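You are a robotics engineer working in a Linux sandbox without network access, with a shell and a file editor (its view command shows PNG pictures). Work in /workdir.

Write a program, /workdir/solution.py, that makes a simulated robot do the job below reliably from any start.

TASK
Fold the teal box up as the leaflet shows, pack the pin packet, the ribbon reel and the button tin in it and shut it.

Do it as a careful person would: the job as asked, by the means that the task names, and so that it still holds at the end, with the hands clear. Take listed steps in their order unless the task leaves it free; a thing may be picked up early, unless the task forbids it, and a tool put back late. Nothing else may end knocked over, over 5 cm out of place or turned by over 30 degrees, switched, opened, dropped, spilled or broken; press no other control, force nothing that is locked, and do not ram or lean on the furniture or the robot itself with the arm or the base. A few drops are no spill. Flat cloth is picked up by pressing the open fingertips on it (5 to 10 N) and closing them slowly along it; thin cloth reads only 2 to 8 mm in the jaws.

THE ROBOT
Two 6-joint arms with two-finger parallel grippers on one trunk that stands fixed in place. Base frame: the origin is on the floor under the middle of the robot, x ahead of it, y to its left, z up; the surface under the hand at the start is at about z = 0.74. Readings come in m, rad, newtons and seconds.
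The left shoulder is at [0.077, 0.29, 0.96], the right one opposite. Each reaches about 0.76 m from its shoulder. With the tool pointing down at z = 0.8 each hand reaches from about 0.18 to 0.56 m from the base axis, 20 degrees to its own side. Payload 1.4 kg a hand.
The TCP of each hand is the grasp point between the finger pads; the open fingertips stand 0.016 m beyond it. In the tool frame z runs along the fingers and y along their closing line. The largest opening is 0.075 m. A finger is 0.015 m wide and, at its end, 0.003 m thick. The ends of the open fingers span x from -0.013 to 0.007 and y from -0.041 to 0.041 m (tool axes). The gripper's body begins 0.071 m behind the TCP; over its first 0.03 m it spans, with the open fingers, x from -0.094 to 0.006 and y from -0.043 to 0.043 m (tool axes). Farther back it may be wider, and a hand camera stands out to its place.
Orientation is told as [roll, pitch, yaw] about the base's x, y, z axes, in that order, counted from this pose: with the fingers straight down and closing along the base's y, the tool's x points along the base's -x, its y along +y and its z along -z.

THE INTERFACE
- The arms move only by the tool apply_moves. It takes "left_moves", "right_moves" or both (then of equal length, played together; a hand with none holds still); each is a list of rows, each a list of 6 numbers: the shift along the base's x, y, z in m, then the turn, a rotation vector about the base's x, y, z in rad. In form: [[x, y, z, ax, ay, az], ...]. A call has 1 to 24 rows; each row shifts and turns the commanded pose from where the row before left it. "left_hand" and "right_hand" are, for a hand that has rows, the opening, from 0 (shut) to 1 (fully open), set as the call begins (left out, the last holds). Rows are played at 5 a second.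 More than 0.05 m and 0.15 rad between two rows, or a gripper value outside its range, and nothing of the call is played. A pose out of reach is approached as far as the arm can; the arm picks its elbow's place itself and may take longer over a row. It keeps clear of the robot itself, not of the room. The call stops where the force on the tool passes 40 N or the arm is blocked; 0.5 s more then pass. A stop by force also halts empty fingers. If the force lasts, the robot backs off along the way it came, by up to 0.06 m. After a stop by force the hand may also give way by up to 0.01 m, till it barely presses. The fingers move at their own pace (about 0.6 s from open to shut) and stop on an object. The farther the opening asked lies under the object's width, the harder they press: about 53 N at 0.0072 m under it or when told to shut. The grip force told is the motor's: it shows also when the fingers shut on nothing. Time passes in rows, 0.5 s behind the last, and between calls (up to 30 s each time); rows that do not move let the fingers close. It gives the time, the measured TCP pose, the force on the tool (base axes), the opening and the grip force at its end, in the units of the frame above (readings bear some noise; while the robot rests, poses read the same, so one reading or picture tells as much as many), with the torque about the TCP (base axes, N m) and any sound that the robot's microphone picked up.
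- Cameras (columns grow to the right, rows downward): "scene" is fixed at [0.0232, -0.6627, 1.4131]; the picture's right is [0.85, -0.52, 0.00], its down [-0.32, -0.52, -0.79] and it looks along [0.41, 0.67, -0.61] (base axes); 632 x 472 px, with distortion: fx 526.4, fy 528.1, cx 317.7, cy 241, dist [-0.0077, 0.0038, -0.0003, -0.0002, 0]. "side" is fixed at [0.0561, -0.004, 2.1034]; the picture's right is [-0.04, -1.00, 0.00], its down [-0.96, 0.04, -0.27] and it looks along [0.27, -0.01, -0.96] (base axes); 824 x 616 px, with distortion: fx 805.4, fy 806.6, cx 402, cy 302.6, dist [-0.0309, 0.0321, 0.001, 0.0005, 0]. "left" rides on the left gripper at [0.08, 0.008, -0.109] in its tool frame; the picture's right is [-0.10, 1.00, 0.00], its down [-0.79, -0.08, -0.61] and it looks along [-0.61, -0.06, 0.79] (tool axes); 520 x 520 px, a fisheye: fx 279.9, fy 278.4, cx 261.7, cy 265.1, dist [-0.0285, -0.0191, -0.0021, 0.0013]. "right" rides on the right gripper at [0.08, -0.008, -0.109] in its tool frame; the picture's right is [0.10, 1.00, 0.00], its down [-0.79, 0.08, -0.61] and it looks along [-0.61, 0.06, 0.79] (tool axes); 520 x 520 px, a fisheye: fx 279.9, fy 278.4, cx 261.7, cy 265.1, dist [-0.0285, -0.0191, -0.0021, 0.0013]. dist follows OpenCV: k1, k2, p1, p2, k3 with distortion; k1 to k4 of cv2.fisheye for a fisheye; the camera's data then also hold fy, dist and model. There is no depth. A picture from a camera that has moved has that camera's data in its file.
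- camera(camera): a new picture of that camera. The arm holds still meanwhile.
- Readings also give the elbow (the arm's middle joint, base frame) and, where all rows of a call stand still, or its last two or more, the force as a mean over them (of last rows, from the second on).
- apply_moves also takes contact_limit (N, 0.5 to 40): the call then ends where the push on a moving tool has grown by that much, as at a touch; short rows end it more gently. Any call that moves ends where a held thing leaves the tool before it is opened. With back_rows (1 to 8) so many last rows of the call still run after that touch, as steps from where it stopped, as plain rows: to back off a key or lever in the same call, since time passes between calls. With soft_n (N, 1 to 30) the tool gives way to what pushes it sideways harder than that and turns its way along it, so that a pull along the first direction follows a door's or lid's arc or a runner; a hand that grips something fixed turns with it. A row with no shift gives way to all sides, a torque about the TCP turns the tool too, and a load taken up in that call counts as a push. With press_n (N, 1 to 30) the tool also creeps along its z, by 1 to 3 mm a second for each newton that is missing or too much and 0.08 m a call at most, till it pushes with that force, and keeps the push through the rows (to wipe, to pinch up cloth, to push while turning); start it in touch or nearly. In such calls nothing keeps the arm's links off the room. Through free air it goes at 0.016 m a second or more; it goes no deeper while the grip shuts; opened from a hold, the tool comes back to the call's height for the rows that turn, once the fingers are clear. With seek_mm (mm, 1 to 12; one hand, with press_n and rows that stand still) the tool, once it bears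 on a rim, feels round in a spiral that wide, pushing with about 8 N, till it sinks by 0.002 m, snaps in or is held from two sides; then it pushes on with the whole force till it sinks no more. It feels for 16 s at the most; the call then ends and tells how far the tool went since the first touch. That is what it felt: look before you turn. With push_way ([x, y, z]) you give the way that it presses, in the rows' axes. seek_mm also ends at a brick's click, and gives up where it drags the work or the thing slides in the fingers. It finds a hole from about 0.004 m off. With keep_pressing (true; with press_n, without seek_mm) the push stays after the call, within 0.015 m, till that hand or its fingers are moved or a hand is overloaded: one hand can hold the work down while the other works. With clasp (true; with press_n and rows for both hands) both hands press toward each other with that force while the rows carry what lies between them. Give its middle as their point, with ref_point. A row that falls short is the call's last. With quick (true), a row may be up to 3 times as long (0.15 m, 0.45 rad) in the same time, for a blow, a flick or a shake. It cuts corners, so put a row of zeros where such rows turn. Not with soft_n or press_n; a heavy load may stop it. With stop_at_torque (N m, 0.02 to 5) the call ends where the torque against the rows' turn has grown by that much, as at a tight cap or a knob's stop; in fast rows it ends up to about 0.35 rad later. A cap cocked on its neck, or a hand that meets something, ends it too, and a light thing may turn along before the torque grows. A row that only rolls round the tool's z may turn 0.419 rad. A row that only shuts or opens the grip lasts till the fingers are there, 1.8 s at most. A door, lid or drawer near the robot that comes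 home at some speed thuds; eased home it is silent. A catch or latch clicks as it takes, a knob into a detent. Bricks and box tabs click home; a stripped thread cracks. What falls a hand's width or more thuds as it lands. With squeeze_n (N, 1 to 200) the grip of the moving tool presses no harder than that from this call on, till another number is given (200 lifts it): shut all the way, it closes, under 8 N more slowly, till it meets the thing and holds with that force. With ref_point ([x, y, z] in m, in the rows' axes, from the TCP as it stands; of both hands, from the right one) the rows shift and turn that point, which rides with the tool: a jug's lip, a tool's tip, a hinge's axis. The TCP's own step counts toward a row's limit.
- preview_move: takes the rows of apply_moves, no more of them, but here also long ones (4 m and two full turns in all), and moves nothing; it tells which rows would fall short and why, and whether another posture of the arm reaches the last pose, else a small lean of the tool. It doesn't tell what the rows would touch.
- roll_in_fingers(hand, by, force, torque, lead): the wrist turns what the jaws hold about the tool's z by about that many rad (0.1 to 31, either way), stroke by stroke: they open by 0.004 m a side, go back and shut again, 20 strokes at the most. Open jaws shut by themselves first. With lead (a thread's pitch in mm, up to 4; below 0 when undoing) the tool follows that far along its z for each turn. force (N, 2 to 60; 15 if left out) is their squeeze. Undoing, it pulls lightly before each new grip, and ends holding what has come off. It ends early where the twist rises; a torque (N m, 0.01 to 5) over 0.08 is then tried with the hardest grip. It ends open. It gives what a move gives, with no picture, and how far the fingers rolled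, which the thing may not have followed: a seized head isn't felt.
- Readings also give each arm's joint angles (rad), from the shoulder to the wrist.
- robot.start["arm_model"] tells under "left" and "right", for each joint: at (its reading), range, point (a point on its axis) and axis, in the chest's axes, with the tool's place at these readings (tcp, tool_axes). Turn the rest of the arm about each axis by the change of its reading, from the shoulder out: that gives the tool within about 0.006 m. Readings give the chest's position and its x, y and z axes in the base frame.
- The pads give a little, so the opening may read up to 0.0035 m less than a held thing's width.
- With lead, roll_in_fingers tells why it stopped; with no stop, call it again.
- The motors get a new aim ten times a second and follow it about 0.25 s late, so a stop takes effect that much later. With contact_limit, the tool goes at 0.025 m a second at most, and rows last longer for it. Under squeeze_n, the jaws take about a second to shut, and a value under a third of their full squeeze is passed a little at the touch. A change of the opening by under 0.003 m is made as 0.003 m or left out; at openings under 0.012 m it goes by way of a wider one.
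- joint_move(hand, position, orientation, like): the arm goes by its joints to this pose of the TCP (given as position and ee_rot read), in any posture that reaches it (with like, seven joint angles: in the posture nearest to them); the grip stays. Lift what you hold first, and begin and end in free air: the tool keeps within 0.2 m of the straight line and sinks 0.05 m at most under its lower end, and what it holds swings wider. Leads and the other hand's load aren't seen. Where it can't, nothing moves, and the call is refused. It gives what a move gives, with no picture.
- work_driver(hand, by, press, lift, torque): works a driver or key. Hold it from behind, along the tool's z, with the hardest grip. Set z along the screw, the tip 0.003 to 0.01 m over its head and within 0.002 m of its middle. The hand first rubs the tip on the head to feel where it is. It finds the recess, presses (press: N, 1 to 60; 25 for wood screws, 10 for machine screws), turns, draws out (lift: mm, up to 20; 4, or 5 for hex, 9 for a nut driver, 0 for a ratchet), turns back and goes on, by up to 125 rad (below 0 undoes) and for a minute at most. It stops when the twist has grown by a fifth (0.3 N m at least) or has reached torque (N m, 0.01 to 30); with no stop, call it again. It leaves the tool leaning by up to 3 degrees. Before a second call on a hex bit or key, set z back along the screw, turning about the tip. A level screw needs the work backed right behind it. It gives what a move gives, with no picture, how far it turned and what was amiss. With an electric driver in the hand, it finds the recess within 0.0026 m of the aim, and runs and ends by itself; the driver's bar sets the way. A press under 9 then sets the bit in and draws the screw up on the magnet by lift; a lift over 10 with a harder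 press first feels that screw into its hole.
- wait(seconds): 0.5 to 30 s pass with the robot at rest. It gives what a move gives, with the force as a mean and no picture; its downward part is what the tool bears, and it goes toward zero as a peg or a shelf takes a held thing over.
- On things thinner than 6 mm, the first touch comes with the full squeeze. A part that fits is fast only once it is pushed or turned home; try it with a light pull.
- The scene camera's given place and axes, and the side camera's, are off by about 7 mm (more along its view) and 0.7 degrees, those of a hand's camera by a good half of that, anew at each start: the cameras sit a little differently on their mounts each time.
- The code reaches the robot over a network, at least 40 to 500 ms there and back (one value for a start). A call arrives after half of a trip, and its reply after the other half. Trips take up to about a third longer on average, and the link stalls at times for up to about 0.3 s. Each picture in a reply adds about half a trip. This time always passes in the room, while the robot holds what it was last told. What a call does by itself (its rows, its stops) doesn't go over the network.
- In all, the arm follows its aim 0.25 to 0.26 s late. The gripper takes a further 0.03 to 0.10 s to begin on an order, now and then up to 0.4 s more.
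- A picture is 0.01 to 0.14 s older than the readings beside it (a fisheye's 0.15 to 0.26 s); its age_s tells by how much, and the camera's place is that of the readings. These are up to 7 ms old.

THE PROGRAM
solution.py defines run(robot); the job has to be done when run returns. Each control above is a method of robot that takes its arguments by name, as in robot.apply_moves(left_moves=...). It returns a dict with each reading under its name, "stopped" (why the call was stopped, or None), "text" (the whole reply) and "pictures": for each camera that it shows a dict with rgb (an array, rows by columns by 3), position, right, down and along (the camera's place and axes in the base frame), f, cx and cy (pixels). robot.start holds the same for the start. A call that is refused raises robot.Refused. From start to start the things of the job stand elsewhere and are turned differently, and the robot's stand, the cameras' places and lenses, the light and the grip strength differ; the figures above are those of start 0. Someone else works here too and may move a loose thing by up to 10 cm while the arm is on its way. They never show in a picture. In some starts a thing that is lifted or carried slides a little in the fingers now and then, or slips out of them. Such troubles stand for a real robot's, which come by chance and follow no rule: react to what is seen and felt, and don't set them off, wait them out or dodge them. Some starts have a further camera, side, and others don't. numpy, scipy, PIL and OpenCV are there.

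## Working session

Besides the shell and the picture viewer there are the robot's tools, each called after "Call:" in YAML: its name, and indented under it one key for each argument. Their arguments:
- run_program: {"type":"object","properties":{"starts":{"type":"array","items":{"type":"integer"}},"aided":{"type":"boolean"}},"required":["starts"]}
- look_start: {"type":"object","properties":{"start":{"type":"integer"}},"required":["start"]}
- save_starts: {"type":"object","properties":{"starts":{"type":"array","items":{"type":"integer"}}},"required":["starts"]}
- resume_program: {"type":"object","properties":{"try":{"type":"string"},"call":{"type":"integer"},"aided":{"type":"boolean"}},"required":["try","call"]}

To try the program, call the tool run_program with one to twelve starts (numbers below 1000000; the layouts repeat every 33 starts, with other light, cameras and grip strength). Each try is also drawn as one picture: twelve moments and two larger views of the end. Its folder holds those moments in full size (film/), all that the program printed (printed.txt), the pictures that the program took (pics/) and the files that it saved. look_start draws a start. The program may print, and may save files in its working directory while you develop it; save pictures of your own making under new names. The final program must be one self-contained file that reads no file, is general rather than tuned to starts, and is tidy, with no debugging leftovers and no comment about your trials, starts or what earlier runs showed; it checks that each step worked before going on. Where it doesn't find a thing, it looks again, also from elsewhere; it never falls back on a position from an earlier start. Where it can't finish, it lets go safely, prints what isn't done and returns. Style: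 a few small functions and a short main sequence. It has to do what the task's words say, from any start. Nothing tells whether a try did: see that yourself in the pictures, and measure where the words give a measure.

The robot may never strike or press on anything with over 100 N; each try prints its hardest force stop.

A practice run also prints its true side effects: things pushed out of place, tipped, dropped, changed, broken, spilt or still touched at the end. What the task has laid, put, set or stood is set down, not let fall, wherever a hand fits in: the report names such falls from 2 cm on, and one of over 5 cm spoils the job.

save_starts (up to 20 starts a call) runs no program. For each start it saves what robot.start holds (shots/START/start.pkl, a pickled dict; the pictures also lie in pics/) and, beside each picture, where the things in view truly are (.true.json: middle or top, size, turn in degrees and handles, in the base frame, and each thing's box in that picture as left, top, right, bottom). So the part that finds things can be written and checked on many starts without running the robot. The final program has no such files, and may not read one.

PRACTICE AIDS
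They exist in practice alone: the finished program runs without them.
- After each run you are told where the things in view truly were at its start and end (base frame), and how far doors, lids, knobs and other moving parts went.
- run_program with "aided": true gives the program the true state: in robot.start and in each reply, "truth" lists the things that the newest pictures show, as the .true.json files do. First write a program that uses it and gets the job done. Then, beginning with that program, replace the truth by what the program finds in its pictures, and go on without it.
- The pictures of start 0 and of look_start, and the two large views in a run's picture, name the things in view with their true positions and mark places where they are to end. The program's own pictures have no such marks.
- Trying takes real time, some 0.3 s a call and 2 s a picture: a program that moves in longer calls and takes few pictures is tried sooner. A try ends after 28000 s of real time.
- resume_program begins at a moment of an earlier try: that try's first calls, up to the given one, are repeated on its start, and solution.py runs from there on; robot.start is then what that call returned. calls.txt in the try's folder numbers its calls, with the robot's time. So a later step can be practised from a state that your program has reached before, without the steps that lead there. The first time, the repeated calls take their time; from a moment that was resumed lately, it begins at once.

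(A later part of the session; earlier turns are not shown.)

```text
truly, parts that move: teal box right front ear turns from 90 (shut) to 0 (open) degrees: -0 at the start, -8.3 to 153 on the way, 89.5 at the end; teal box wall top turns from 90 (shut) to 0 (open) degrees: -0 at the start, -0 to 88.2 on the way, 84.5 at the end; teal box inner wall turns from 90 (shut) to 0 (open) degrees: 0 at the start, 0 to 108.1 on the way, 94.5 at the end; teal box front wall turns from 90 (shut) to 0 (open) degrees: -0 at the start, -0.1 to 91.3 on the way, 89.3 at the end; teal box right side turns from 90 (shut) to 0 (open) degrees: 0 at the start, 0 to 140.2 on the way, 88.8 at the end; teal box left front ear turns from 90 (shut) to 0 (open) degrees: -0 at the start, -1.9 to 156.4 on the way, 89.5 at the end; teal box left side turns from 90 (shut) to 0 (open) degrees: 0 at the start, 0 to 135.2 on the way, 88.8 at the end; teal box right back ear turns from 90 (shut) to 0 (open) degrees: 0 at the start, -8.6 to 145.4 on the way, 84.9 at the end
t695 F89 Rim81 In98 LS88 LF93 LB93 RS90 RF92 RB85

start 147: the program ran to its end; ended at 671 s after 312 calls; force stops 0; side effects: none; picture: runs/097_start147/film.png
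truly, at the start (base frame, m): teal box middle [0.416, -0.252, 0.741], turned -115.0 degrees; pin packet middle [0.25, -0.008, 0.756], turned 87.0 degrees; teal box inside top [0.417, -0.253, 0.743], turned -115.0 degrees; ribbon reel middle [0.326, -0.011, 0.756], turned -96.0 degrees; button tin middle [0.4, -0.028, 0.756], turned 76.0 degrees; goods tray middle [0.325, -0.016, 0.745], turned 84.0 degrees; teal box right front ear middle [0.281, -0.303, 0.741], turned to -0.0 degrees (shut 90.0, open 0.0); teal box front wall middle [0.327, -0.21, 0.741], turned to -0.0 degrees (shut 90.0, open 0.0); teal box wall top middle [0.304, -0.2, 0.741], turned to -0.0 degrees (shut 90.0, open 0.0); teal box inner wall middle [0.282, -0.189, 0.741], turned to 0.0 degrees (shut 90.0, open 0.0); teal box right side middle [0.372, -0.345, 0.741], turned to 0.0 degrees (shut 90.0, open 0.0); teal box left front ear middle [0.369, -0.116, 0.741], turned to -0.0 degrees (shut 90.0, open 0.0); teal box left side middle [0.46, -0.159, 0.741], turned to 0.0 degrees (shut 90.0, open 0.0); teal box right back ear middle [0.46, -0.387, 0.741], turned to 0.0 degrees (shut 90.0, open 0.0); teal box back wall middle [0.505, -0.294, 0.741], turned to -0.0 degrees (shut 90.0, open 0.0); teal box left back ear middle [0.548, -0.2, 0.741], turned to 0.0 degrees (shut 90.0, open 0.0)
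truly, at the end (base frame, m): teal box middle [0.36, -0.41, 0.742], turned -30.0 degrees; pin packet middle [0.25, -0.007, 0.756], turned 87.0 degrees; teal box inside top [0.361, -0.409, 0.743], turned -30.0 degrees; ribbon reel middle [0.325, -0.01, 0.756], turned -96.0 degrees; button tin middle [0.4, -0.027, 0.756], turned 76.0 degrees; teal box wall top middle [0.323, -0.474, 0.785], turned to 80.9 degrees (shut 90.0, open 0.0); teal box left front ear middle [0.276, -0.447, 0.764], turned to 89.5 degrees (shut 90.0, open 0.0); teal box left side middle [0.289, -0.369, 0.763], turned to 88.7 degrees (shut 90.0, open 0.0); teal box inner wall middle [0.325, -0.471, 0.764], turned to 98.0 degrees (shut 90.0, open 0.0); teal box front wall middle [0.322, -0.477, 0.763], turned to 89.4 degrees (shut 90.0, open 0.0); teal box right front ear middle [0.371, -0.501, 0.764], turned to 89.5 degrees (shut 90.0, open 0.0); teal box left back ear middle [0.346, -0.318, 0.763], turned to 90.2 degrees (shut 90.0, open 0.0); teal box right side middle [0.431, -0.451, 0.763], turned to 88.7 degrees (shut 90.0, open 0.0); teal box right back ear middle [0.447, -0.374, 0.763], turned to 85.1 degrees (shut 90.0, open 0.0); teal box back wall middle [0.409, -0.325, 0.742], turned to -0.0 degrees (shut 90.0, open 0.0); teal box left lid wing middle [0.376, -0.196, 0.742], turned to 0.1 degrees (shut 90.0, open 0.0)
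truly, parts that move: teal box right front ear turns from 90 (shut) to 0 (open) degrees: -0 at the start, -9.8 to 152.5 on the way, 89.5 at the end; teal box front wall turns from 90 (shut) to 0 (open) degrees: -0 at the start, -0.1 to 90.7 on the way, 89.4 at the end; teal box wall top turns from 90 (shut) to 0 (open) degrees: -0 at the start, -0 to 80.9 on the way, 80.9 at the end; teal box inner wall turns from 90 (shut) to 0 (open) degrees: 0 at the start, 0 to 111.6 on the way, 98 at the end; teal box right side turns from 90 (shut) to 0 (open) degrees: 0 at the start, 0 to 139.1 on the way, 88.7 at the end; teal box left front ear turns from 90 (shut) to 0 (open) degrees: -0 at the start, -27.9 to 154.7 on the way, 89.5 at the end; teal box left side turns from 90 (shut) to 0 (open) degrees: 0 at the start, 0 to 146.5 on the way, 88.7 at the end; teal box right back ear turns from 90 (shut) to 0 (open) degrees: 0 at the start, -9.8 to 145.8 on the way, 85.1 at the end
t671 F89 Rim80 In98 LS89 LF91 LB91 RS89 RF92 RB86

start 151: the program ran to its end; ended at 721 s after 315 calls; force stops 0; side effects: none; picture: runs/097_start151/film.png
truly, at the start (base frame, m): teal box middle [0.33, -0.127, 0.741], turned 172.0 degrees; pin packet middle [0.487, 0.228, 0.756], turned -93.0 degrees; teal box inside top [0.33, -0.128, 0.743], turned 172.0 degrees; ribbon reel middle [0.412, 0.232, 0.756], turned 84.0 degrees; button tin middle [0.337, 0.249, 0.756], turned -104.0 degrees; teal box right front ear middle [0.242, -0.013, 0.741], turned to -0.0 degrees (shut 90.0, open 0.0); teal box front wall middle [0.344, -0.029, 0.741], turned to -0.0 degrees (shut 90.0, open 0.0); teal box wall top middle [0.347, -0.005, 0.741], turned to -0.0 degrees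 (shut 90.0, open 0.0); teal box right side middle [0.228, -0.112, 0.741], turned to 0.0 degrees (shut 90.0, open 0.0); teal box inner wall middle [0.351, 0.02, 0.741], turned to 0.0 degrees (shut 90.0, open 0.0); teal box left front ear middle [0.446, -0.042, 0.741], turned to -0.0 degrees (shut 90.0, open 0.0); teal box right back ear middle [0.214, -0.209, 0.741], turned to 0.0 degrees (shut 90.0, open 0.0); teal box back wall middle [0.316, -0.224, 0.741], turned to -0.0 degrees (shut 90.0, open 0.0); teal box left side middle [0.432, -0.141, 0.741], turned to 0.0 degrees (shut 90.0, open 0.0); goods tray middle [0.412, 0.236, 0.745], turned -96.0 degrees; teal box left back ear middle [0.418, -0.238, 0.741], turned to 0.0 degrees (shut 90.0, open 0.0)
truly, at the end (base frame, m): teal box middle [0.374, -0.367, 0.741], turned -17.0 degrees; pin packet middle [0.487, 0.228, 0.756], turned -93.0 degrees; teal box inside top [0.375, -0.365, 0.743], turned -17.0 degrees; ribbon reel middle [0.412, 0.232, 0.756], turned 84.0 degrees; button tin middle [0.337, 0.249, 0.756], turned -104.0 degrees; teal box left front ear middle [0.3, -0.421, 0.763], turned to 89.5 degrees (shut 90.0, open 0.0); teal box wall top middle [0.353, -0.437, 0.785], turned to 79.2 degrees (shut 90.0, open 0.0); teal box left side middle [0.296, -0.343, 0.763], turned to 88.9 degrees (shut 90.0, open 0.0); teal box inner wall middle [0.354, -0.434, 0.765], turned to 99.7 degrees (shut 90.0, open 0.0); teal box front wall middle [0.352, -0.44, 0.763], turned to 89.4 degrees (shut 90.0, open 0.0); teal box right front ear middle [0.405, -0.453, 0.764], turned to 89.5 degrees (shut 90.0, open 0.0); teal box left back ear middle [0.341, -0.28, 0.763], turned to 91.0 degrees (shut 90.0, open 0.0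); teal box right side middle [0.453, -0.391, 0.763], turned to 88.7 degrees (shut 90.0, open 0.0); teal box right back ear middle [0.452, -0.311, 0.763], turned to 84.1 degrees (shut 90.0, open 0.0); teal box back wall middle [0.403, -0.273, 0.741], turned to 0.0 degrees (shut 90.0, open 0.0); goods tray middle [0.412, 0.236, 0.745], turned -96.0 degrees
truly, parts that move: teal box right front ear turns from 90 (shut) to 0 (open) degrees: -0 at the start, -12.4 to 148.6 on the way, 89.5 at the end; teal box front wall turns from 90 (shut) to 0 (open) degrees: -0 at the start, -0.1 to 90.8 on the way, 89.4 at the end; teal box wall top turns from 90 (shut) to 0 (open) degrees: -0 at the start, -0 to 88.9 on the way, 79.2 at the end; teal box right side turns from 90 (shut) to 0 (open) degrees: 0 at the start, 0 to 142.1 on the way, 88.7 at the end; teal box inner wall turns from 90 (shut) to 0 (open) degrees: 0 at the start, -0.1 to 111.9 on the way, 99.7 at the end; teal box left front ear turns from 90 (shut) to 0 (open) degrees: -0 at the start, -35.2 to 156.2 on the way, 89.5 at the end; teal box right back ear turns from 90 (shut) to 0 (open) degrees: 0 at the start, -12.7 to 143.8 on the way, 84.1 at the end; teal box back wall turns from 90 (shut) to 0 (open) degrees: -0 at the start, -1.4 to 0.3 on the way, 0 at the end
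t720 F90 Rim80 In98 LS91 LF94 LB89 RS85 RF88 RB86

start 168: the program ran to its end; ended at 801 s after 364 calls; force stops 0; side effects: none; picture: runs/097_start168/film.png
truly, at the start (base frame, m): teal box middle [0.321, -0.055, 0.741], turned -145.0 degrees; pin packet middle [0.479, 0.231, 0.756], turned -91.0 degrees; teal box inside top [0.321, -0.057, 0.743], turned -145.0 degrees; ribbon reel middle [0.404, 0.232, 0.756], turned 86.0 degrees; button tin middle [0.329, 0.246, 0.756], turned -102.0 degrees; teal box front wall middle [0.265, 0.026, 0.741], turned to -0.0 degrees (shut 90.0, open 0.0); goods tray middle [0.405, 0.237, 0.745], turned -94.0 degrees; teal box wall top middle [0.25, 0.046, 0.741], turned to -0.0 degrees (shut 90.0, open 0.0); teal box right front ear middle [0.179, -0.031, 0.741], turned to -0.0 degrees (shut 90.0, open 0.0); teal box inner wall middle [0.236, 0.066, 0.741], turned to 0.0 degrees (shut 90.0, open 0.0); teal box right side middle [0.236, -0.114, 0.741], turned to 0.0 degrees (shut 90.0, open 0.0); teal box left front ear middle [0.348, 0.086, 0.741], turned to -0.0 degrees (shut 90.0, open 0.0); teal box left side middle [0.405, 0.003, 0.741], turned to 0.0 degrees (shut 90.0, open 0.0); teal box back wall middle [0.376, -0.136, 0.741], turned to -0.0 degrees (shut 90.0, open 0.0); teal box right back ear middle [0.291, -0.194, 0.741], turned to 0.0 degrees (shut 90.0, open 0.0); teal box left back ear middle [0.461, -0.077, 0.741], turned to 0.0 degrees (shut 90.0, open 0.0)
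truly, at the end (base frame, m): teal box middle [0.348, -0.343, 0.741], turned -21.0 degrees; pin packet middle [0.479, 0.231, 0.756], turned -91.0 degrees; teal box inside top [0.348, -0.341, 0.743], turned -21.0 degrees; ribbon reel middle [0.404, 0.232, 0.756], turned 86.0 degrees; button tin middle [0.329, 0.246, 0.756], turned -102.0 degrees; teal box wall top middle [0.321, -0.411, 0.785], turned to 79.6 degrees (shut 90.0, open 0.0); teal box left front ear middle [0.27, -0.392, 0.764], turned to 89.5 degrees (shut 90.0, open 0.0); teal box front wall middle [0.32, -0.415, 0.763], turned to 89.4 degrees (shut 90.0, open 0.0); teal box inner wall middle [0.323, -0.408, 0.765], turned to 99.3 degrees (shut 90.0, open 0.0); teal box left side middle [0.271, -0.313, 0.763], turned to 88.6 degrees (shut 90.0, open 0.0); teal box right front ear middle [0.373, -0.431, 0.764], turned to 89.5 degrees (shut 90.0, open 0.0); teal box left back ear middle [0.32, -0.254, 0.763], turned to 90.9 degrees (shut 90.0, open 0.0); teal box right side middle [0.424, -0.372, 0.763], turned to 88.6 degrees (shut 90.0, open 0.0); teal box right back ear middle [0.428, -0.294, 0.763], turned to 89.0 degrees (shut 90.0, open 0.0); goods tray middle [0.405, 0.237, 0.745], turned -94.0 degrees; teal box back wall middle [0.383, -0.251, 0.742], turned to 0.0 degrees (shut 90.0, open 0.0)
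truly, parts that move: teal box front wall turns from 90 (shut) to 0 (open) degrees: -0 at the start, -0.1 to 90.9 on the way, 89.4 at the end; teal box wall top turns from 90 (shut) to 0 (open) degrees: -0 at the start, -0 to 90.5 on the way, 79.6 at the end; teal box right front ear turns from 90 (shut) to 0 (open) degrees: -0 at the start, -11.1 to 152.9 on the way, 89.5 at the end; teal box inner wall turns from 90 (shut) to 0 (open) degrees: 0 at the start, 0 to 111 on the way, 99.3 at the end; teal box right side turns from 90 (shut) to 0 (open) degrees: 0 at the start, 0 to 139.7 on the way, 88.6 at the end; teal box left front ear turns from 90 (shut) to 0 (open) degrees: -0 at the start, -27 to 155.3 on the way, 89.5 at the end; teal box left side turns from 90 (shut) to 0 (open) degrees: 0 at the start, 0 to 145.7 on the way, 88.6 at the end; teal box back wall turns from 90 (shut) to 0 (open) degrees: -0 at the start, -0.7 to 0.6 on the way, 0 at the end
t801 F90 Rim80 In98 LS90 LF94 LB91 RS90 RF91 RB90

start 171: the program ran to its end; ended at 1230 s after 610 calls; force stops 1, the hardest at 40 N; side effects: none; picture: runs/097_start171/film.png
truly, at the start (base frame, m): teal box middle [0.363, -0.099, 0.741], turned -133.0 degrees; pin packet middle [0.464, 0.191, 0.756], turned -118.0 degrees; teal box inside top [0.365, -0.1, 0.743], turned -133.0 degrees; ribbon reel middle [0.397, 0.226, 0.756], turned 59.0 degrees; button tin middle [0.337, 0.273, 0.756], turned -129.0 degrees; goods tray middle [0.4, 0.23, 0.745], turned -121.0 degrees; teal box front wall middle [0.291, -0.032, 0.741], turned to -0.0 degrees (shut 90.0, open 0.0); teal box wall top middle [0.273, -0.015, 0.741], turned to -0.0 degrees (shut 90.0, open 0.0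); teal box inner wall middle [0.255, 0.002, 0.741], turned to 0.0 degrees (shut 90.0, open 0.0); teal box right front ear middle [0.22, -0.106, 0.741], turned to -0.0 degrees (shut 90.0, open 0.0); teal box right side middle [0.293, -0.175, 0.741], turned to 0.0 degrees (shut 90.0, open 0.0); teal box left front ear middle [0.36, 0.045, 0.741], turned to -0.0 degrees (shut 90.0, open 0.0); teal box left side middle [0.434, -0.023, 0.741], turned to 0.0 degrees (shut 90.0, open 0.0); teal box back wall middle [0.435, -0.166, 0.741], turned to -0.0 degrees (shut 90.0, open 0.0); teal box right back ear middle [0.365, -0.241, 0.741], turned to 0.0 degrees (shut 90.0, open 0.0); yellow t-shirt middle [0.541, 0.457, 0.772], its own corners (two of the hem, then the upper outer ends) [[0.537, 0.536, 0.741], [0.545, 0.464, 0.741], [0.443, 0.408, 0.741], [0.618, 0.512, 0.741]], the middle of its top edge [0.518, 0.373, 0.745], 20% lying open
truly, at the end (base frame, m): teal box middle [0.378, -0.341, 0.741], turned -11.0 degrees; pin packet middle [0.464, 0.191, 0.756], turned -118.0 degrees; teal box inside top [0.379, -0.34, 0.743], turned -11.0 degrees; ribbon reel middle [0.397, 0.226, 0.756], turned 59.0 degrees; button tin middle [0.337, 0.273, 0.756], turned -129.0 degrees; teal box left front ear middle [0.311, -0.403, 0.764], turned to 89.5 degrees (shut 90.0, open 0.0); teal box wall top middle [0.364, -0.414, 0.785], turned to 80.8 degrees (shut 90.0, open 0.0); teal box left side middle [0.298, -0.326, 0.763], turned to 88.6 degrees (shut 90.0, open 0.0); teal box inner wall middle [0.365, -0.41, 0.764], turned to 98.1 degrees (shut 90.0, open 0.0); teal box front wall middle [0.364, -0.417, 0.763], turned to 89.4 degrees (shut 90.0, open 0.0); teal box right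 front ear middle [0.418, -0.424, 0.764], turned to 89.5 degrees (shut 90.0, open 0.0); teal box left back ear middle [0.335, -0.259, 0.763], turned to 90.5 degrees (shut 90.0, open 0.0); teal box right side middle [0.459, -0.357, 0.763], turned to 88.6 degrees (shut 90.0, open 0.0); goods tray middle [0.4, 0.23, 0.745], turned -121.0 degrees; teal box back wall middle [0.397, -0.245, 0.741], turned to -0.0 degrees (shut 90.0, open 0.0); teal box right back ear middle [0.45, -0.275, 0.763], turned to 76.9 degrees (shut 90.0, open 0.0)
truly, parts that move: teal box front wall turns from 90 (shut) to 0 (open) degrees: -0 at the start, -0.1 to 90.8 on the way, 89.4 at the end; teal box wall top turns from 90 (shut) to 0 (open) degrees: -0 at the start, -0 to 90.7 on the way, 80.8 at the end; teal box inner wall turns from 90 (shut) to 0 (open) degrees: 0 at the start, 0 to 121.4 on the way, 98.1 at the end; teal box right front ear turns from 90 (shut) to 0 (open) degrees: -0 at the start, -8.4 to 146.4 on the way, 89.5 at the end; teal box right side turns from 90 (shut) to 0 (open) degrees: 0 at the start, 0 to 140.2 on the way, 88.6 at the end; teal box left front ear turns from 90 (shut) to 0 (open) degrees: -0 at the start, -37.3 to 156.2 on the way, 89.5 at the end; teal box left side turns from 90 (shut) to 0 (open) degrees: 0 at the start, 0 to 148.7 on the way, 88.6 at the end; teal box back wall turns from 90 (shut) to 0 (open) degrees: -0 at the start, -2.5 to 0.9 on the way, -0 at the end
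t1230 F89 Rim80 In98 LS90 LF92 LB89 RS89 RF89 RB78

start 182: the program ran to its end; ended at 803 s after 318 calls; force stops 0; side effects: none; picture: runs/097_start182/film.png
truly, at the start (base frame, m): teal box middle [0.517, -0.195, 0.741], turned 163.0 degrees; pin packet middle [0.442, 0.184, 0.756], turned 54.0 degrees; teal box inside top [0.517, -0.196, 0.743], turned 163.0 degrees; ribbon reel middle [0.503, 0.141, 0.756], turned -129.0 degrees; button tin middle [0.557, 0.086, 0.756], turned 43.0 degrees; goods tray middle [0.5, 0.137, 0.745], turned 51.0 degrees; teal box right side middle [0.419, -0.164, 0.741], turned to 0.0 degrees (shut 90.0, open 0.0); teal box right back ear middle [0.39, -0.257, 0.741], turned to 0.0 degrees (shut 90.0, open 0.0); teal box right front ear middle [0.448, -0.068, 0.741], turned to -0.0 degrees (shut 90.0, open 0.0); teal box right lid wing middle [0.371, -0.352, 0.741], turned to 0.0 degrees (shut 90.0, open 0.0); teal box back wall middle [0.488, -0.289, 0.741], turned to -0.0 degrees (shut 90.0, open 0.0); teal box front wall middle [0.546, -0.101, 0.741], turned to -0.0 degrees (shut 90.0, open 0.0); teal box wall top middle [0.554, -0.077, 0.741], turned to -0.0 degrees (shut 90.0, open 0.0); teal box inner wall middle [0.561, -0.054, 0.741], turned to 0.0 degrees (shut 90.0, open 0.0); teal box lid middle [0.461, -0.377, 0.741], turned to 0.0 degrees (shut 90.0, open 0.0); teal box left side middle [0.616, -0.225, 0.741], turned to 0.0 degrees (shut 90.0, open 0.0)
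truly, at the end (base frame, m): teal box middle [0.373, -0.352, 0.741], turned -17.0 degrees; pin packet middle [0.442, 0.184, 0.756], turned 54.0 degrees; teal box inside top [0.373, -0.351, 0.743], turned -17.0 degrees; ribbon reel middle [0.503, 0.141, 0.756], turned -129.0 degrees; button tin middle [0.557, 0.086, 0.756], turned 43.0 degrees; teal box left front ear middle [0.299, -0.407, 0.764], turned to 89.5 degrees (shut 90.0, open 0.0); teal box wall top middle [0.351, -0.423, 0.785], turned to 79.4 degrees (shut 90.0, open 0.0); teal box left side middle [0.294, -0.329, 0.763], turned to 88.6 degrees (shut 90.0, open 0.0); teal box inner wall middle [0.352, -0.419, 0.765], turned to 99.4 degrees (shut 90.0, open 0.0); teal box front wall middle [0.35, -0.426, 0.763], turned to 89.4 degrees (shut 90.0, open 0.0); teal box right front ear middle [0.404, -0.439, 0.764], turned to 89.5 degrees (shut 90.0, open 0.0); teal box left back ear middle [0.338, -0.266, 0.763], turned to 91.0 degrees (shut 90.0, open 0.0); teal box right side middle [0.451, -0.376, 0.763], turned to 88.5 degrees (shut 90.0, open 0.0); teal box right back ear middle [0.449, -0.297, 0.764], turned to 85.4 degrees (shut 90.0, open 0.0); teal box back wall middle [0.401, -0.258, 0.742], turned to 0.0 degrees (shut 90.0, open 0.0); teal box left lid wing middle [0.339, -0.14, 0.742], turned to 0.1 degrees (shut 90.0, open 0.0)
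truly, parts that move: teal box right side turns from 90 (shut) to 0 (open) degrees: 0 at the start, 0 to 138.9 on the way, 88.5 at the end; teal box right back ear turns from 90 (shut) to 0 (open) degrees: 0 at the start, -9.3 to 145.9 on the way, 85.4 at the end; teal box right front ear turns from 90 (shut) to 0 (open) degrees: -0 at the start, -9.4 to 147.1 on the way, 89.5 at the end; teal box right lid wing turns from 90 (shut) to 0 (open) degrees: 0 at the start, 0 to 0.1 on the way, 0.1 at the end; teal box back wall turns from 90 (shut) to 0 (open) degrees: -0 at the start, -2.4 to 0.3 on the way, 0 at the end; teal box front wall turns from 90 (shut) to 0 (open) degrees: -0 at the start, -0.1 to 90.7 on the way, 89.4 at the end; teal box wall top turns from 90 (shut) to 0 (open) degrees: -0 at the start, -0 to 88.2 on the way, 79.4 at the end; teal box inner wall turns from 90 (shut) to 0 (open) degrees: 0 at the start, 0 to 108.8 on the way, 99.4 at the end
t803 F89 Rim80 In98 LS89 LF93 LB90 RS88 RF88 RB87

start 143: the program ran to its end; ended at 777 s after 383 calls; force stops 0; side effects: none; picture: runs/097_start143/film.png
truly, at the start (base frame, m): teal box middle [0.444, -0.252, 0.741], turned 177.0 degrees; pin packet middle [0.525, 0.12, 0.756], turned -88.0 degrees; teal box inside top [0.444, -0.253, 0.743], turned 177.0 degrees; ribbon reel middle [0.449, 0.117, 0.756], turned 89.0 degrees; button tin middle [0.374, 0.127, 0.756], turned -99.0 degrees; teal box right front ear middle [0.347, -0.145, 0.741], turned to -0.0 degrees (shut 90.0, open 0.0); teal box right side middle [0.341, -0.246, 0.741], turned to 0.0 degrees (shut 90.0, open 0.0); goods tray middle [0.45, 0.122, 0.745], turned -91.0 degrees; teal box front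 wall middle [0.45, -0.154, 0.741], turned to -0.0 degrees (shut 90.0, open 0.0); teal box wall top middle [0.451, -0.129, 0.741], turned to -0.0 degrees (shut 90.0, open 0.0); teal box right back ear middle [0.336, -0.343, 0.741], turned to 0.0 degrees (shut 90.0, open 0.0); teal box inner wall middle [0.453, -0.104, 0.741], turned to 0.0 degrees (shut 90.0, open 0.0); teal box back wall middle [0.438, -0.35, 0.741], turned to -0.0 degrees (shut 90.0, open 0.0); teal box left front ear middle [0.553, -0.158, 0.741], turned to -0.0 degrees (shut 90.0, open 0.0); teal box left side middle [0.547, -0.258, 0.741], turned to 0.0 degrees (shut 90.0, open 0.0); teal box right lid wing middle [0.339, -0.44, 0.741], turned to 0.0 degrees (shut 90.0, open 0.0)
truly, at the end (base frame, m): teal box middle [0.408, -0.339, 0.742], turned -17.0 degrees; pin packet middle [0.525, 0.12, 0.756], turned -88.0 degrees; teal box inside top [0.409, -0.337, 0.743], turned -17.0 degrees; ribbon reel middle [0.449, 0.117, 0.756], turned 89.0 degrees; button tin middle [0.374, 0.127, 0.756], turned -99.0 degrees; teal box left front ear middle [0.335, -0.393, 0.764], turned to 89.5 degrees (shut 90.0, open 0.0); teal box wall top middle [0.387, -0.409, 0.785], turned to 79.1 degrees (shut 90.0, open 0.0); teal box left side middle [0.33, -0.315, 0.763], turned to 88.6 degrees (shut 90.0, open 0.0); teal box front wall middle [0.386, -0.412, 0.763], turned to 89.4 degrees (shut 90.0, open 0.0); teal box inner wall middle [0.388, -0.405, 0.765], turned to 99.8 degrees (shut 90.0, open 0.0); teal box right front ear middle [0.44, -0.425, 0.764], turned to 89.5 degrees (shut 90.0, open 0.0); teal box left back ear middle [0.374, -0.252, 0.763], turned to 91.0 degrees (shut 90.0, open 0.0); teal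 box right side middle [0.487, -0.362, 0.763], turned to 88.6 degrees (shut 90.0, open 0.0); teal box right back ear middle [0.485, -0.283, 0.764], turned to 85.6 degrees (shut 90.0, open 0.0); teal box back wall middle [0.436, -0.244, 0.742], turned to -0.0 degrees (shut 90.0, open 0.0); teal box left lid wing middle [0.375, -0.126, 0.742], turned to 0.1 degrees (shut 90.0, open 0.0)
truly, parts that move: teal box right front ear turns from 90 (shut) to 0 (open) degrees: -0 at the start, -8 to 149 on the way, 89.5 at the end; teal box right side turns from 90 (shut) to 0 (open) degrees: 0 at the start, 0 to 140 on the way, 88.6 at the end; teal box front wall turns from 90 (shut) to 0 (open) degrees: -0 at the start, -0.1 to 90.9 on the way, 89.4 at the end; teal box wall top turns from 90 (shut) to 0 (open) degrees: -0 at the start, -0 to 86.6 on the way, 79.1 at the end; teal box right back ear turns from 90 (shut) to 0 (open) degrees: 0 at the start, -8.3 to 146.6 on the way, 85.6 at the end; teal box inner wall turns from 90 (shut) to 0 (open) degrees: 0 at the start, 0 to 113 on the way, 99.8 at the end; teal box back wall turns from 90 (shut) to 0 (open) degrees: -0 at the start, -1.8 to 0.2 on the way, -0 at the end; teal box left front ear turns from 90 (shut) to 0 (open) degrees: -0 at the start, -29.3 to 156.8 on the way, 89.5 at the end
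t777 F90 Rim80 In98 LS90 LF93 LB90 RS86 RF89 RB87

start 237: the program ran to its end; ended at 697 s after 282 calls; force stops 0; side effects: none; picture: runs/097_start237/film.png
truly, at the start (base frame, m): teal box middle [0.363, -0.099, 0.741], turned -133.0 degrees; pin packet middle [0.464, 0.191, 0.756], turned -118.0 degrees; teal box inside top [0.365, -0.1, 0.743], turned -133.0 degrees; ribbon reel middle [0.397, 0.226, 0.756], turned 59.0 degrees; button tin middle [0.337, 0.273, 0.756], turned -129.0 degrees; goods tray middle [0.4, 0.23, 0.745], turned -121.0 degrees; teal box left front ear middle [0.36, 0.045, 0.741], turned to -0.0 degrees (shut 90.0, open 0.0); teal box right front ear middle [0.22, -0.106, 0.741], turned to -0.0 degrees (shut 90.0, open 0.0); teal box front wall middle [0.291, -0.032, 0.741], turned to -0.0 degrees (shut 90.0, open 0.0); teal box wall top middle [0.273, -0.015, 0.741], turned to -0.0 degrees (shut 90.0, open 0.0); teal box inner wall middle [0.255, 0.002, 0.741], turned to 0.0 degrees (shut 90.0, open 0.0); teal box right side middle [0.293, -0.175, 0.741], turned to 0.0 degrees (shut 90.0, open 0.0); teal box left side middle [0.434, -0.023, 0.741], turned to 0.0 degrees (shut 90.0, open 0.0); teal box right back ear middle [0.365, -0.241, 0.741], turned to 0.0 degrees (shut 90.0, open 0.0); teal box back wall middle [0.435, -0.166, 0.741], turned to -0.0 degrees (shut 90.0, open 0.0); teal box left back ear middle [0.505, -0.09, 0.741], turned to 0.0 degrees (shut 90.0, open 0.0)
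truly, at the end (base frame, m): teal box middle [0.388, -0.362, 0.742], turned -15.0 degrees; pin packet middle [0.464, 0.191, 0.756], turned -118.0 degrees; teal box inside top [0.388, -0.36, 0.743], turned -15.0 degrees; ribbon reel middle [0.397, 0.226, 0.756], turned 59.0 degrees; button tin middle [0.337, 0.273, 0.756], turned -129.0 degrees; teal box left front ear middle [0.316, -0.419, 0.764], turned to 89.5 degrees (shut 90.0, open 0.0); teal box wall top middle [0.369, -0.433, 0.785], turned to 79.7 degrees (shut 90.0, open 0.0); teal box left side middle [0.308, -0.341, 0.763], turned to 88.6 degrees (shut 90.0, open 0.0); teal box inner wall middle [0.37, -0.429, 0.765], turned to 99.2 degrees (shut 90.0, open 0.0); teal box front wall middle [0.368, -0.436, 0.763], turned to 89.4 degrees (shut 90.0, open 0.0); teal box left back ear middle [0.35, -0.277, 0.763], turned to 91.4 degrees (shut 90.0, open 0.0); teal box right front ear middle [0.422, -0.447, 0.764], turned to 89.5 degrees (shut 90.0, open 0.0); teal box right side middle [0.467, -0.382, 0.763], turned to 88.6 degrees (shut 90.0, open 0.0); goods tray middle [0.4, 0.23, 0.745], turned -121.0 degrees; teal box back wall middle [0.412, -0.267, 0.742], turned to -0.0 degrees (shut 90.0, open 0.0); teal box right back ear middle [0.463, -0.302, 0.763], turned to 81.9 degrees (shut 90.0, open 0.0)
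truly, parts that move: teal box left front ear turns from 90 (shut) to 0 (open) degrees: -0 at the start, -27.9 to 156.1 on the way, 89.5 at the end; teal box right front ear turns from 90 (shut) to 0 (open) degrees: -0 at the start, -8.6 to 149.5 on the way, 89.5 at the end; teal box front wall turns from 90 (shut) to 0 (open) degrees: -0 at the start, -0.1 to 90.8 on the way, 89.4 at the end; teal box wall top turns from 90 (shut) to 0 (open) degrees: -0 at the start, -0 to 86.4 on the way, 79.7 at the end; teal box inner wall turns from 90 (shut) to 0 (open) degrees: 0 at the start, 0 to 111.3 on the way, 99.2 at the end; teal box right side turns from 90 (shut) to 0 (open) degrees: 0 at the start, 0 to 138.5 on the way, 88.6 at the end; teal box left side turns from 90 (shut) to 0 (open) degrees: 0 at the start, 0 to 146.1 on the way, 88.6 at the end; teal box right back ear turns from 90 (shut) to 0 (open) degrees: 0 at the start, -8.6 to 139.9 on the way, 81.9 at the end
t697 F89 Rim80 In98 LS90 LF93 LB91 RS90 RF90 RB83

start 238: the program ran to its end; ended at 718 s after 324 calls; force stops 0; side effects: none; picture: runs/097_start238/film.png
truly, at the start (base frame, m): teal box middle [0.491, -0.204, 0.741], turned -110.0 degrees; pin packet middle [0.49, 0.178, 0.756], turned 88.0 degrees; teal box inside top [0.492, -0.205, 0.743], turned -110.0 degrees; ribbon reel middle [0.565, 0.177, 0.756], turned -95.0 degrees; button tin middle [0.64, 0.161, 0.756], turned 77.0 degrees; teal box inner wall middle [0.352, -0.153, 0.741], turned to 0.0 degrees (shut 90.0, open 0.0); teal box wall top middle [0.375, -0.161, 0.741], turned to -0.0 degrees (shut 90.0, open 0.0); teal box front wall middle [0.399, -0.17, 0.741], turned to -0.0 degrees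 (shut 90.0, open 0.0); teal box right front ear middle [0.361, -0.266, 0.741], turned to -0.0 degrees (shut 90.0, open 0.0); teal box left front ear middle [0.433, -0.073, 0.741], turned to -0.0 degrees (shut 90.0, open 0.0); teal box right side middle [0.455, -0.301, 0.741], turned to 0.0 degrees (shut 90.0, open 0.0); teal box left side middle [0.527, -0.107, 0.741], turned to 0.0 degrees (shut 90.0, open 0.0); teal box back wall middle [0.583, -0.238, 0.741], turned to -0.0 degrees (shut 90.0, open 0.0); teal box right back ear middle [0.547, -0.334, 0.741], turned to 0.0 degrees (shut 90.0, open 0.0); teal box left back ear middle [0.618, -0.141, 0.741], turned to 0.0 degrees (shut 90.0, open 0.0); teal box lid middle [0.67, -0.27, 0.741], turned to 0.0 degrees (shut 90.0, open 0.0)
truly, at the end (base frame, m): teal box middle [0.385, -0.35, 0.742], turned -17.0 degrees; pin packet middle [0.49, 0.178, 0.756], turned 88.0 degrees; teal box inside top [0.385, -0.349, 0.743], turned -17.0 degrees; ribbon reel middle [0.565, 0.177, 0.756], turned -95.0 degrees; button tin middle [0.64, 0.161, 0.756], turned 77.0 degrees; teal box left front ear middle [0.311, -0.405, 0.764], turned to 89.5 degrees (shut 90.0, open 0.0); teal box wall top middle [0.363, -0.421, 0.785], turned to 79.5 degrees (shut 90.0, open 0.0); teal box left side middle [0.306, -0.326, 0.763], turned to 88.6 degrees (shut 90.0, open 0.0); teal box inner wall middle [0.364, -0.417, 0.765], turned to 99.4 degrees (shut 90.0, open 0.0); teal box front wall middle [0.362, -0.424, 0.763], turned to 89.4 degrees (shut 90.0, open 0.0); teal box right front ear middle [0.416, -0.437, 0.764], turned to 89.5 degrees (shut 90.0, open 0.0); teal box left back ear middle [0.351, -0.264, 0.763], turned to 90.7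 degrees (shut 90.0, open 0.0); teal box right side middle [0.463, -0.374, 0.763], turned to 88.6 degrees (shut 90.0, open 0.0); teal box right back ear middle [0.462, -0.295, 0.763], turned to 84.1 degrees (shut 90.0, open 0.0); teal box back wall middle [0.413, -0.256, 0.742], turned to -0.0 degrees (shut 90.0, open 0.0); teal box left lid wing middle [0.352, -0.137, 0.742], turned to 0.1 degrees (shut 90.0, open 0.0)
truly, parts that move: teal box inner wall turns from 90 (shut) to 0 (open) degrees: 0 at the start, 0 to 110.8 on the way, 99.4 at the end; teal box wall top turns from 90 (shut) to 0 (open) degrees: -0 at the start, -0 to 87.5 on the way, 79.5 at the end; teal box front wall turns from 90 (shut) to 0 (open) degrees: -0 at the start, -0.1 to 90.9 on the way, 89.4 at the end; teal box right front ear turns from 90 (shut) to 0 (open) degrees: -0 at the start, -9.1 to 150 on the way, 89.5 at the end; teal box left front ear turns from 90 (shut) to 0 (open) degrees: -0 at the start, -33.1 to 156.5 on the way, 89.5 at the end; teal box right side turns from 90 (shut) to 0 (open) degrees: 0 at the start, 0 to 138.7 on the way, 88.6 at the end; teal box left side turns from 90 (shut) to 0 (open) degrees: 0 at the start, 0 to 147.7 on the way, 88.6 at the end; teal box back wall turns from 90 (shut) to 0 (open) degrees: -0 at the start, -2.6 to 0.3 on the way, -0 at the end
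t718 F90 Rim80 In98 LS90 LF93 LB89 RS84 RF90 RB85

start 229: the program ran to its end; ended at 591 s after 279 calls; force stops 0; side effects: none; picture: runs/097_start229/film.png
truly, at the start (base frame, m): teal box middle [0.437, -0.122, 0.741], turned -164.0 degrees; pin packet middle [0.421, 0.139, 0.756], turned 124.0 degrees; teal box inside top [0.438, -0.124, 0.743], turned -164.0 degrees; ribbon reel middle [0.483, 0.182, 0.756], turned -59.0 degrees; button tin middle [0.552, 0.214, 0.756], turned 113.0 degrees; goods tray middle [0.485, 0.178, 0.745], turned 121.0 degrees; teal box inner wall middle [0.397, 0.02, 0.741], turned to 0.0 degrees (shut 90.0, open 0.0); teal box right front ear middle [0.311, -0.054, 0.741], turned to -0.0 degrees (shut 90.0, open 0.0); teal box wall top middle [0.404, -0.004, 0.741], turned to -0.0 degrees (shut 90.0, open 0.0); teal box right side middle [0.338, -0.15, 0.741], turned to 0.0 degrees (shut 90.0, open 0.0); teal box front wall middle [0.411, -0.028, 0.741], turned to -0.0 degrees (shut 90.0, open 0.0); teal box left front ear middle [0.509, 0.002, 0.741], turned to -0.0 degrees (shut 90.0, open 0.0); teal box right back ear middle [0.365, -0.244, 0.741], turned to 0.0 degrees (shut 90.0, open 0.0); yellow t-shirt middle [0.541, 0.407, 0.772], its own corners (two of the hem, then the upper outer ends) [[0.537, 0.486, 0.741], [0.545, 0.414, 0.741], [0.443, 0.358, 0.741], [0.618, 0.462, 0.741]], the middle of its top edge [0.518, 0.323, 0.745], 20% lying open; teal box back wall middle [0.464, -0.217, 0.741], turned to -0.0 degrees (shut 90.0, open 0.0); teal box left side middle [0.537, -0.094, 0.741], turned to 0.0 degrees (shut 90.0, open 0.0)
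truly, at the end (base frame, m): teal box middle [0.388, -0.347, 0.742], turned -17.0 degrees; pin packet middle [0.421, 0.139, 0.756], turned 124.0 degrees; teal box inside top [0.388, -0.345, 0.743], turned -17.0 degrees; ribbon reel middle [0.483, 0.182, 0.756], turned -59.0 degrees; button tin middle [0.552, 0.214, 0.756], turned 113.0 degrees; teal box left front ear middle [0.314, -0.402, 0.764], turned to 89.5 degrees (shut 90.0, open 0.0); teal box wall top middle [0.367, -0.418, 0.785], turned to 79.8 degrees (shut 90.0, open 0.0); teal box left side middle [0.309, -0.324, 0.763], turned to 88.6 degrees (shut 90.0, open 0.0); teal box inner wall middle [0.368, -0.414, 0.765], turned to 99.1 degrees (shut 90.0, open 0.0); teal box front wall middle [0.366, -0.421, 0.763], turned to 89.4 degrees (shut 90.0, open 0.0); teal box right front ear middle [0.419, -0.433, 0.764], turned to 89.5 degrees (shut 90.0, open 0.0); teal box left back ear middle [0.353, -0.261, 0.763], turned to 91.0 degrees (shut 90.0, open 0.0); teal box right side middle [0.466, -0.37, 0.763], turned to 88.6 degrees (shut 90.0, open 0.0); teal box right back ear middle [0.464, -0.291, 0.763], turned to 85.1 degrees (shut 90.0, open 0.0); teal box back wall middle [0.416, -0.253, 0.741], turned to -0.0 degrees (shut 90.0, open 0.0); yellow t-shirt middle [0.541, 0.407, 0.772], its own corners (two of the hem, then the upper outer ends) [[0.537, 0.486, 0.741], [0.545, 0.414, 0.741], [0.443, 0.358, 0.741], [0.618, 0.462, 0.741]], the middle of its top edge [0.518, 0.323, 0.745], 20% lying open
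truly, parts that move: teal box inner wall turns from 90 (shut) to 0 (open) degrees: 0 at the start, 0 to 108 on the way, 99.1 at the end; teal box right front ear turns from 90 (shut) to 0 (open) degrees: -0 at the start, -1.6 to 151.2 on the way, 89.5 at the end; teal box wall top turns from 90 (shut) to 0 (open) degrees: -0 at the start, -0 to 92.5 on the way, 79.8 at the end; teal box right side turns from 90 (shut) to 0 (open) degrees: 0 at the start, 0 to 135 on the way, 88.6 at the end; teal box front wall turns from 90 (shut) to 0 (open) degrees: -0 at the start, -0 to 91.7 on the way, 89.4 at the end; teal box left front ear turns from 90 (shut) to 0 (open) degrees: -0 at the start, -6.1 to 155 on the way, 89.5 at the end; teal box right back ear turns from 90 (shut) to 0 (open) degrees: 0 at the start, -1.5 to 145.7 on the way, 85.1 at the end; teal box back wall turns from 90 (shut) to 0 (open) degrees: -0 at the start, -2.4 to 0.5 on the way, -0 at the end
t591 F89 Rim80 In98 LS89 LF92 LB91 RS91 RF89 RB86
```

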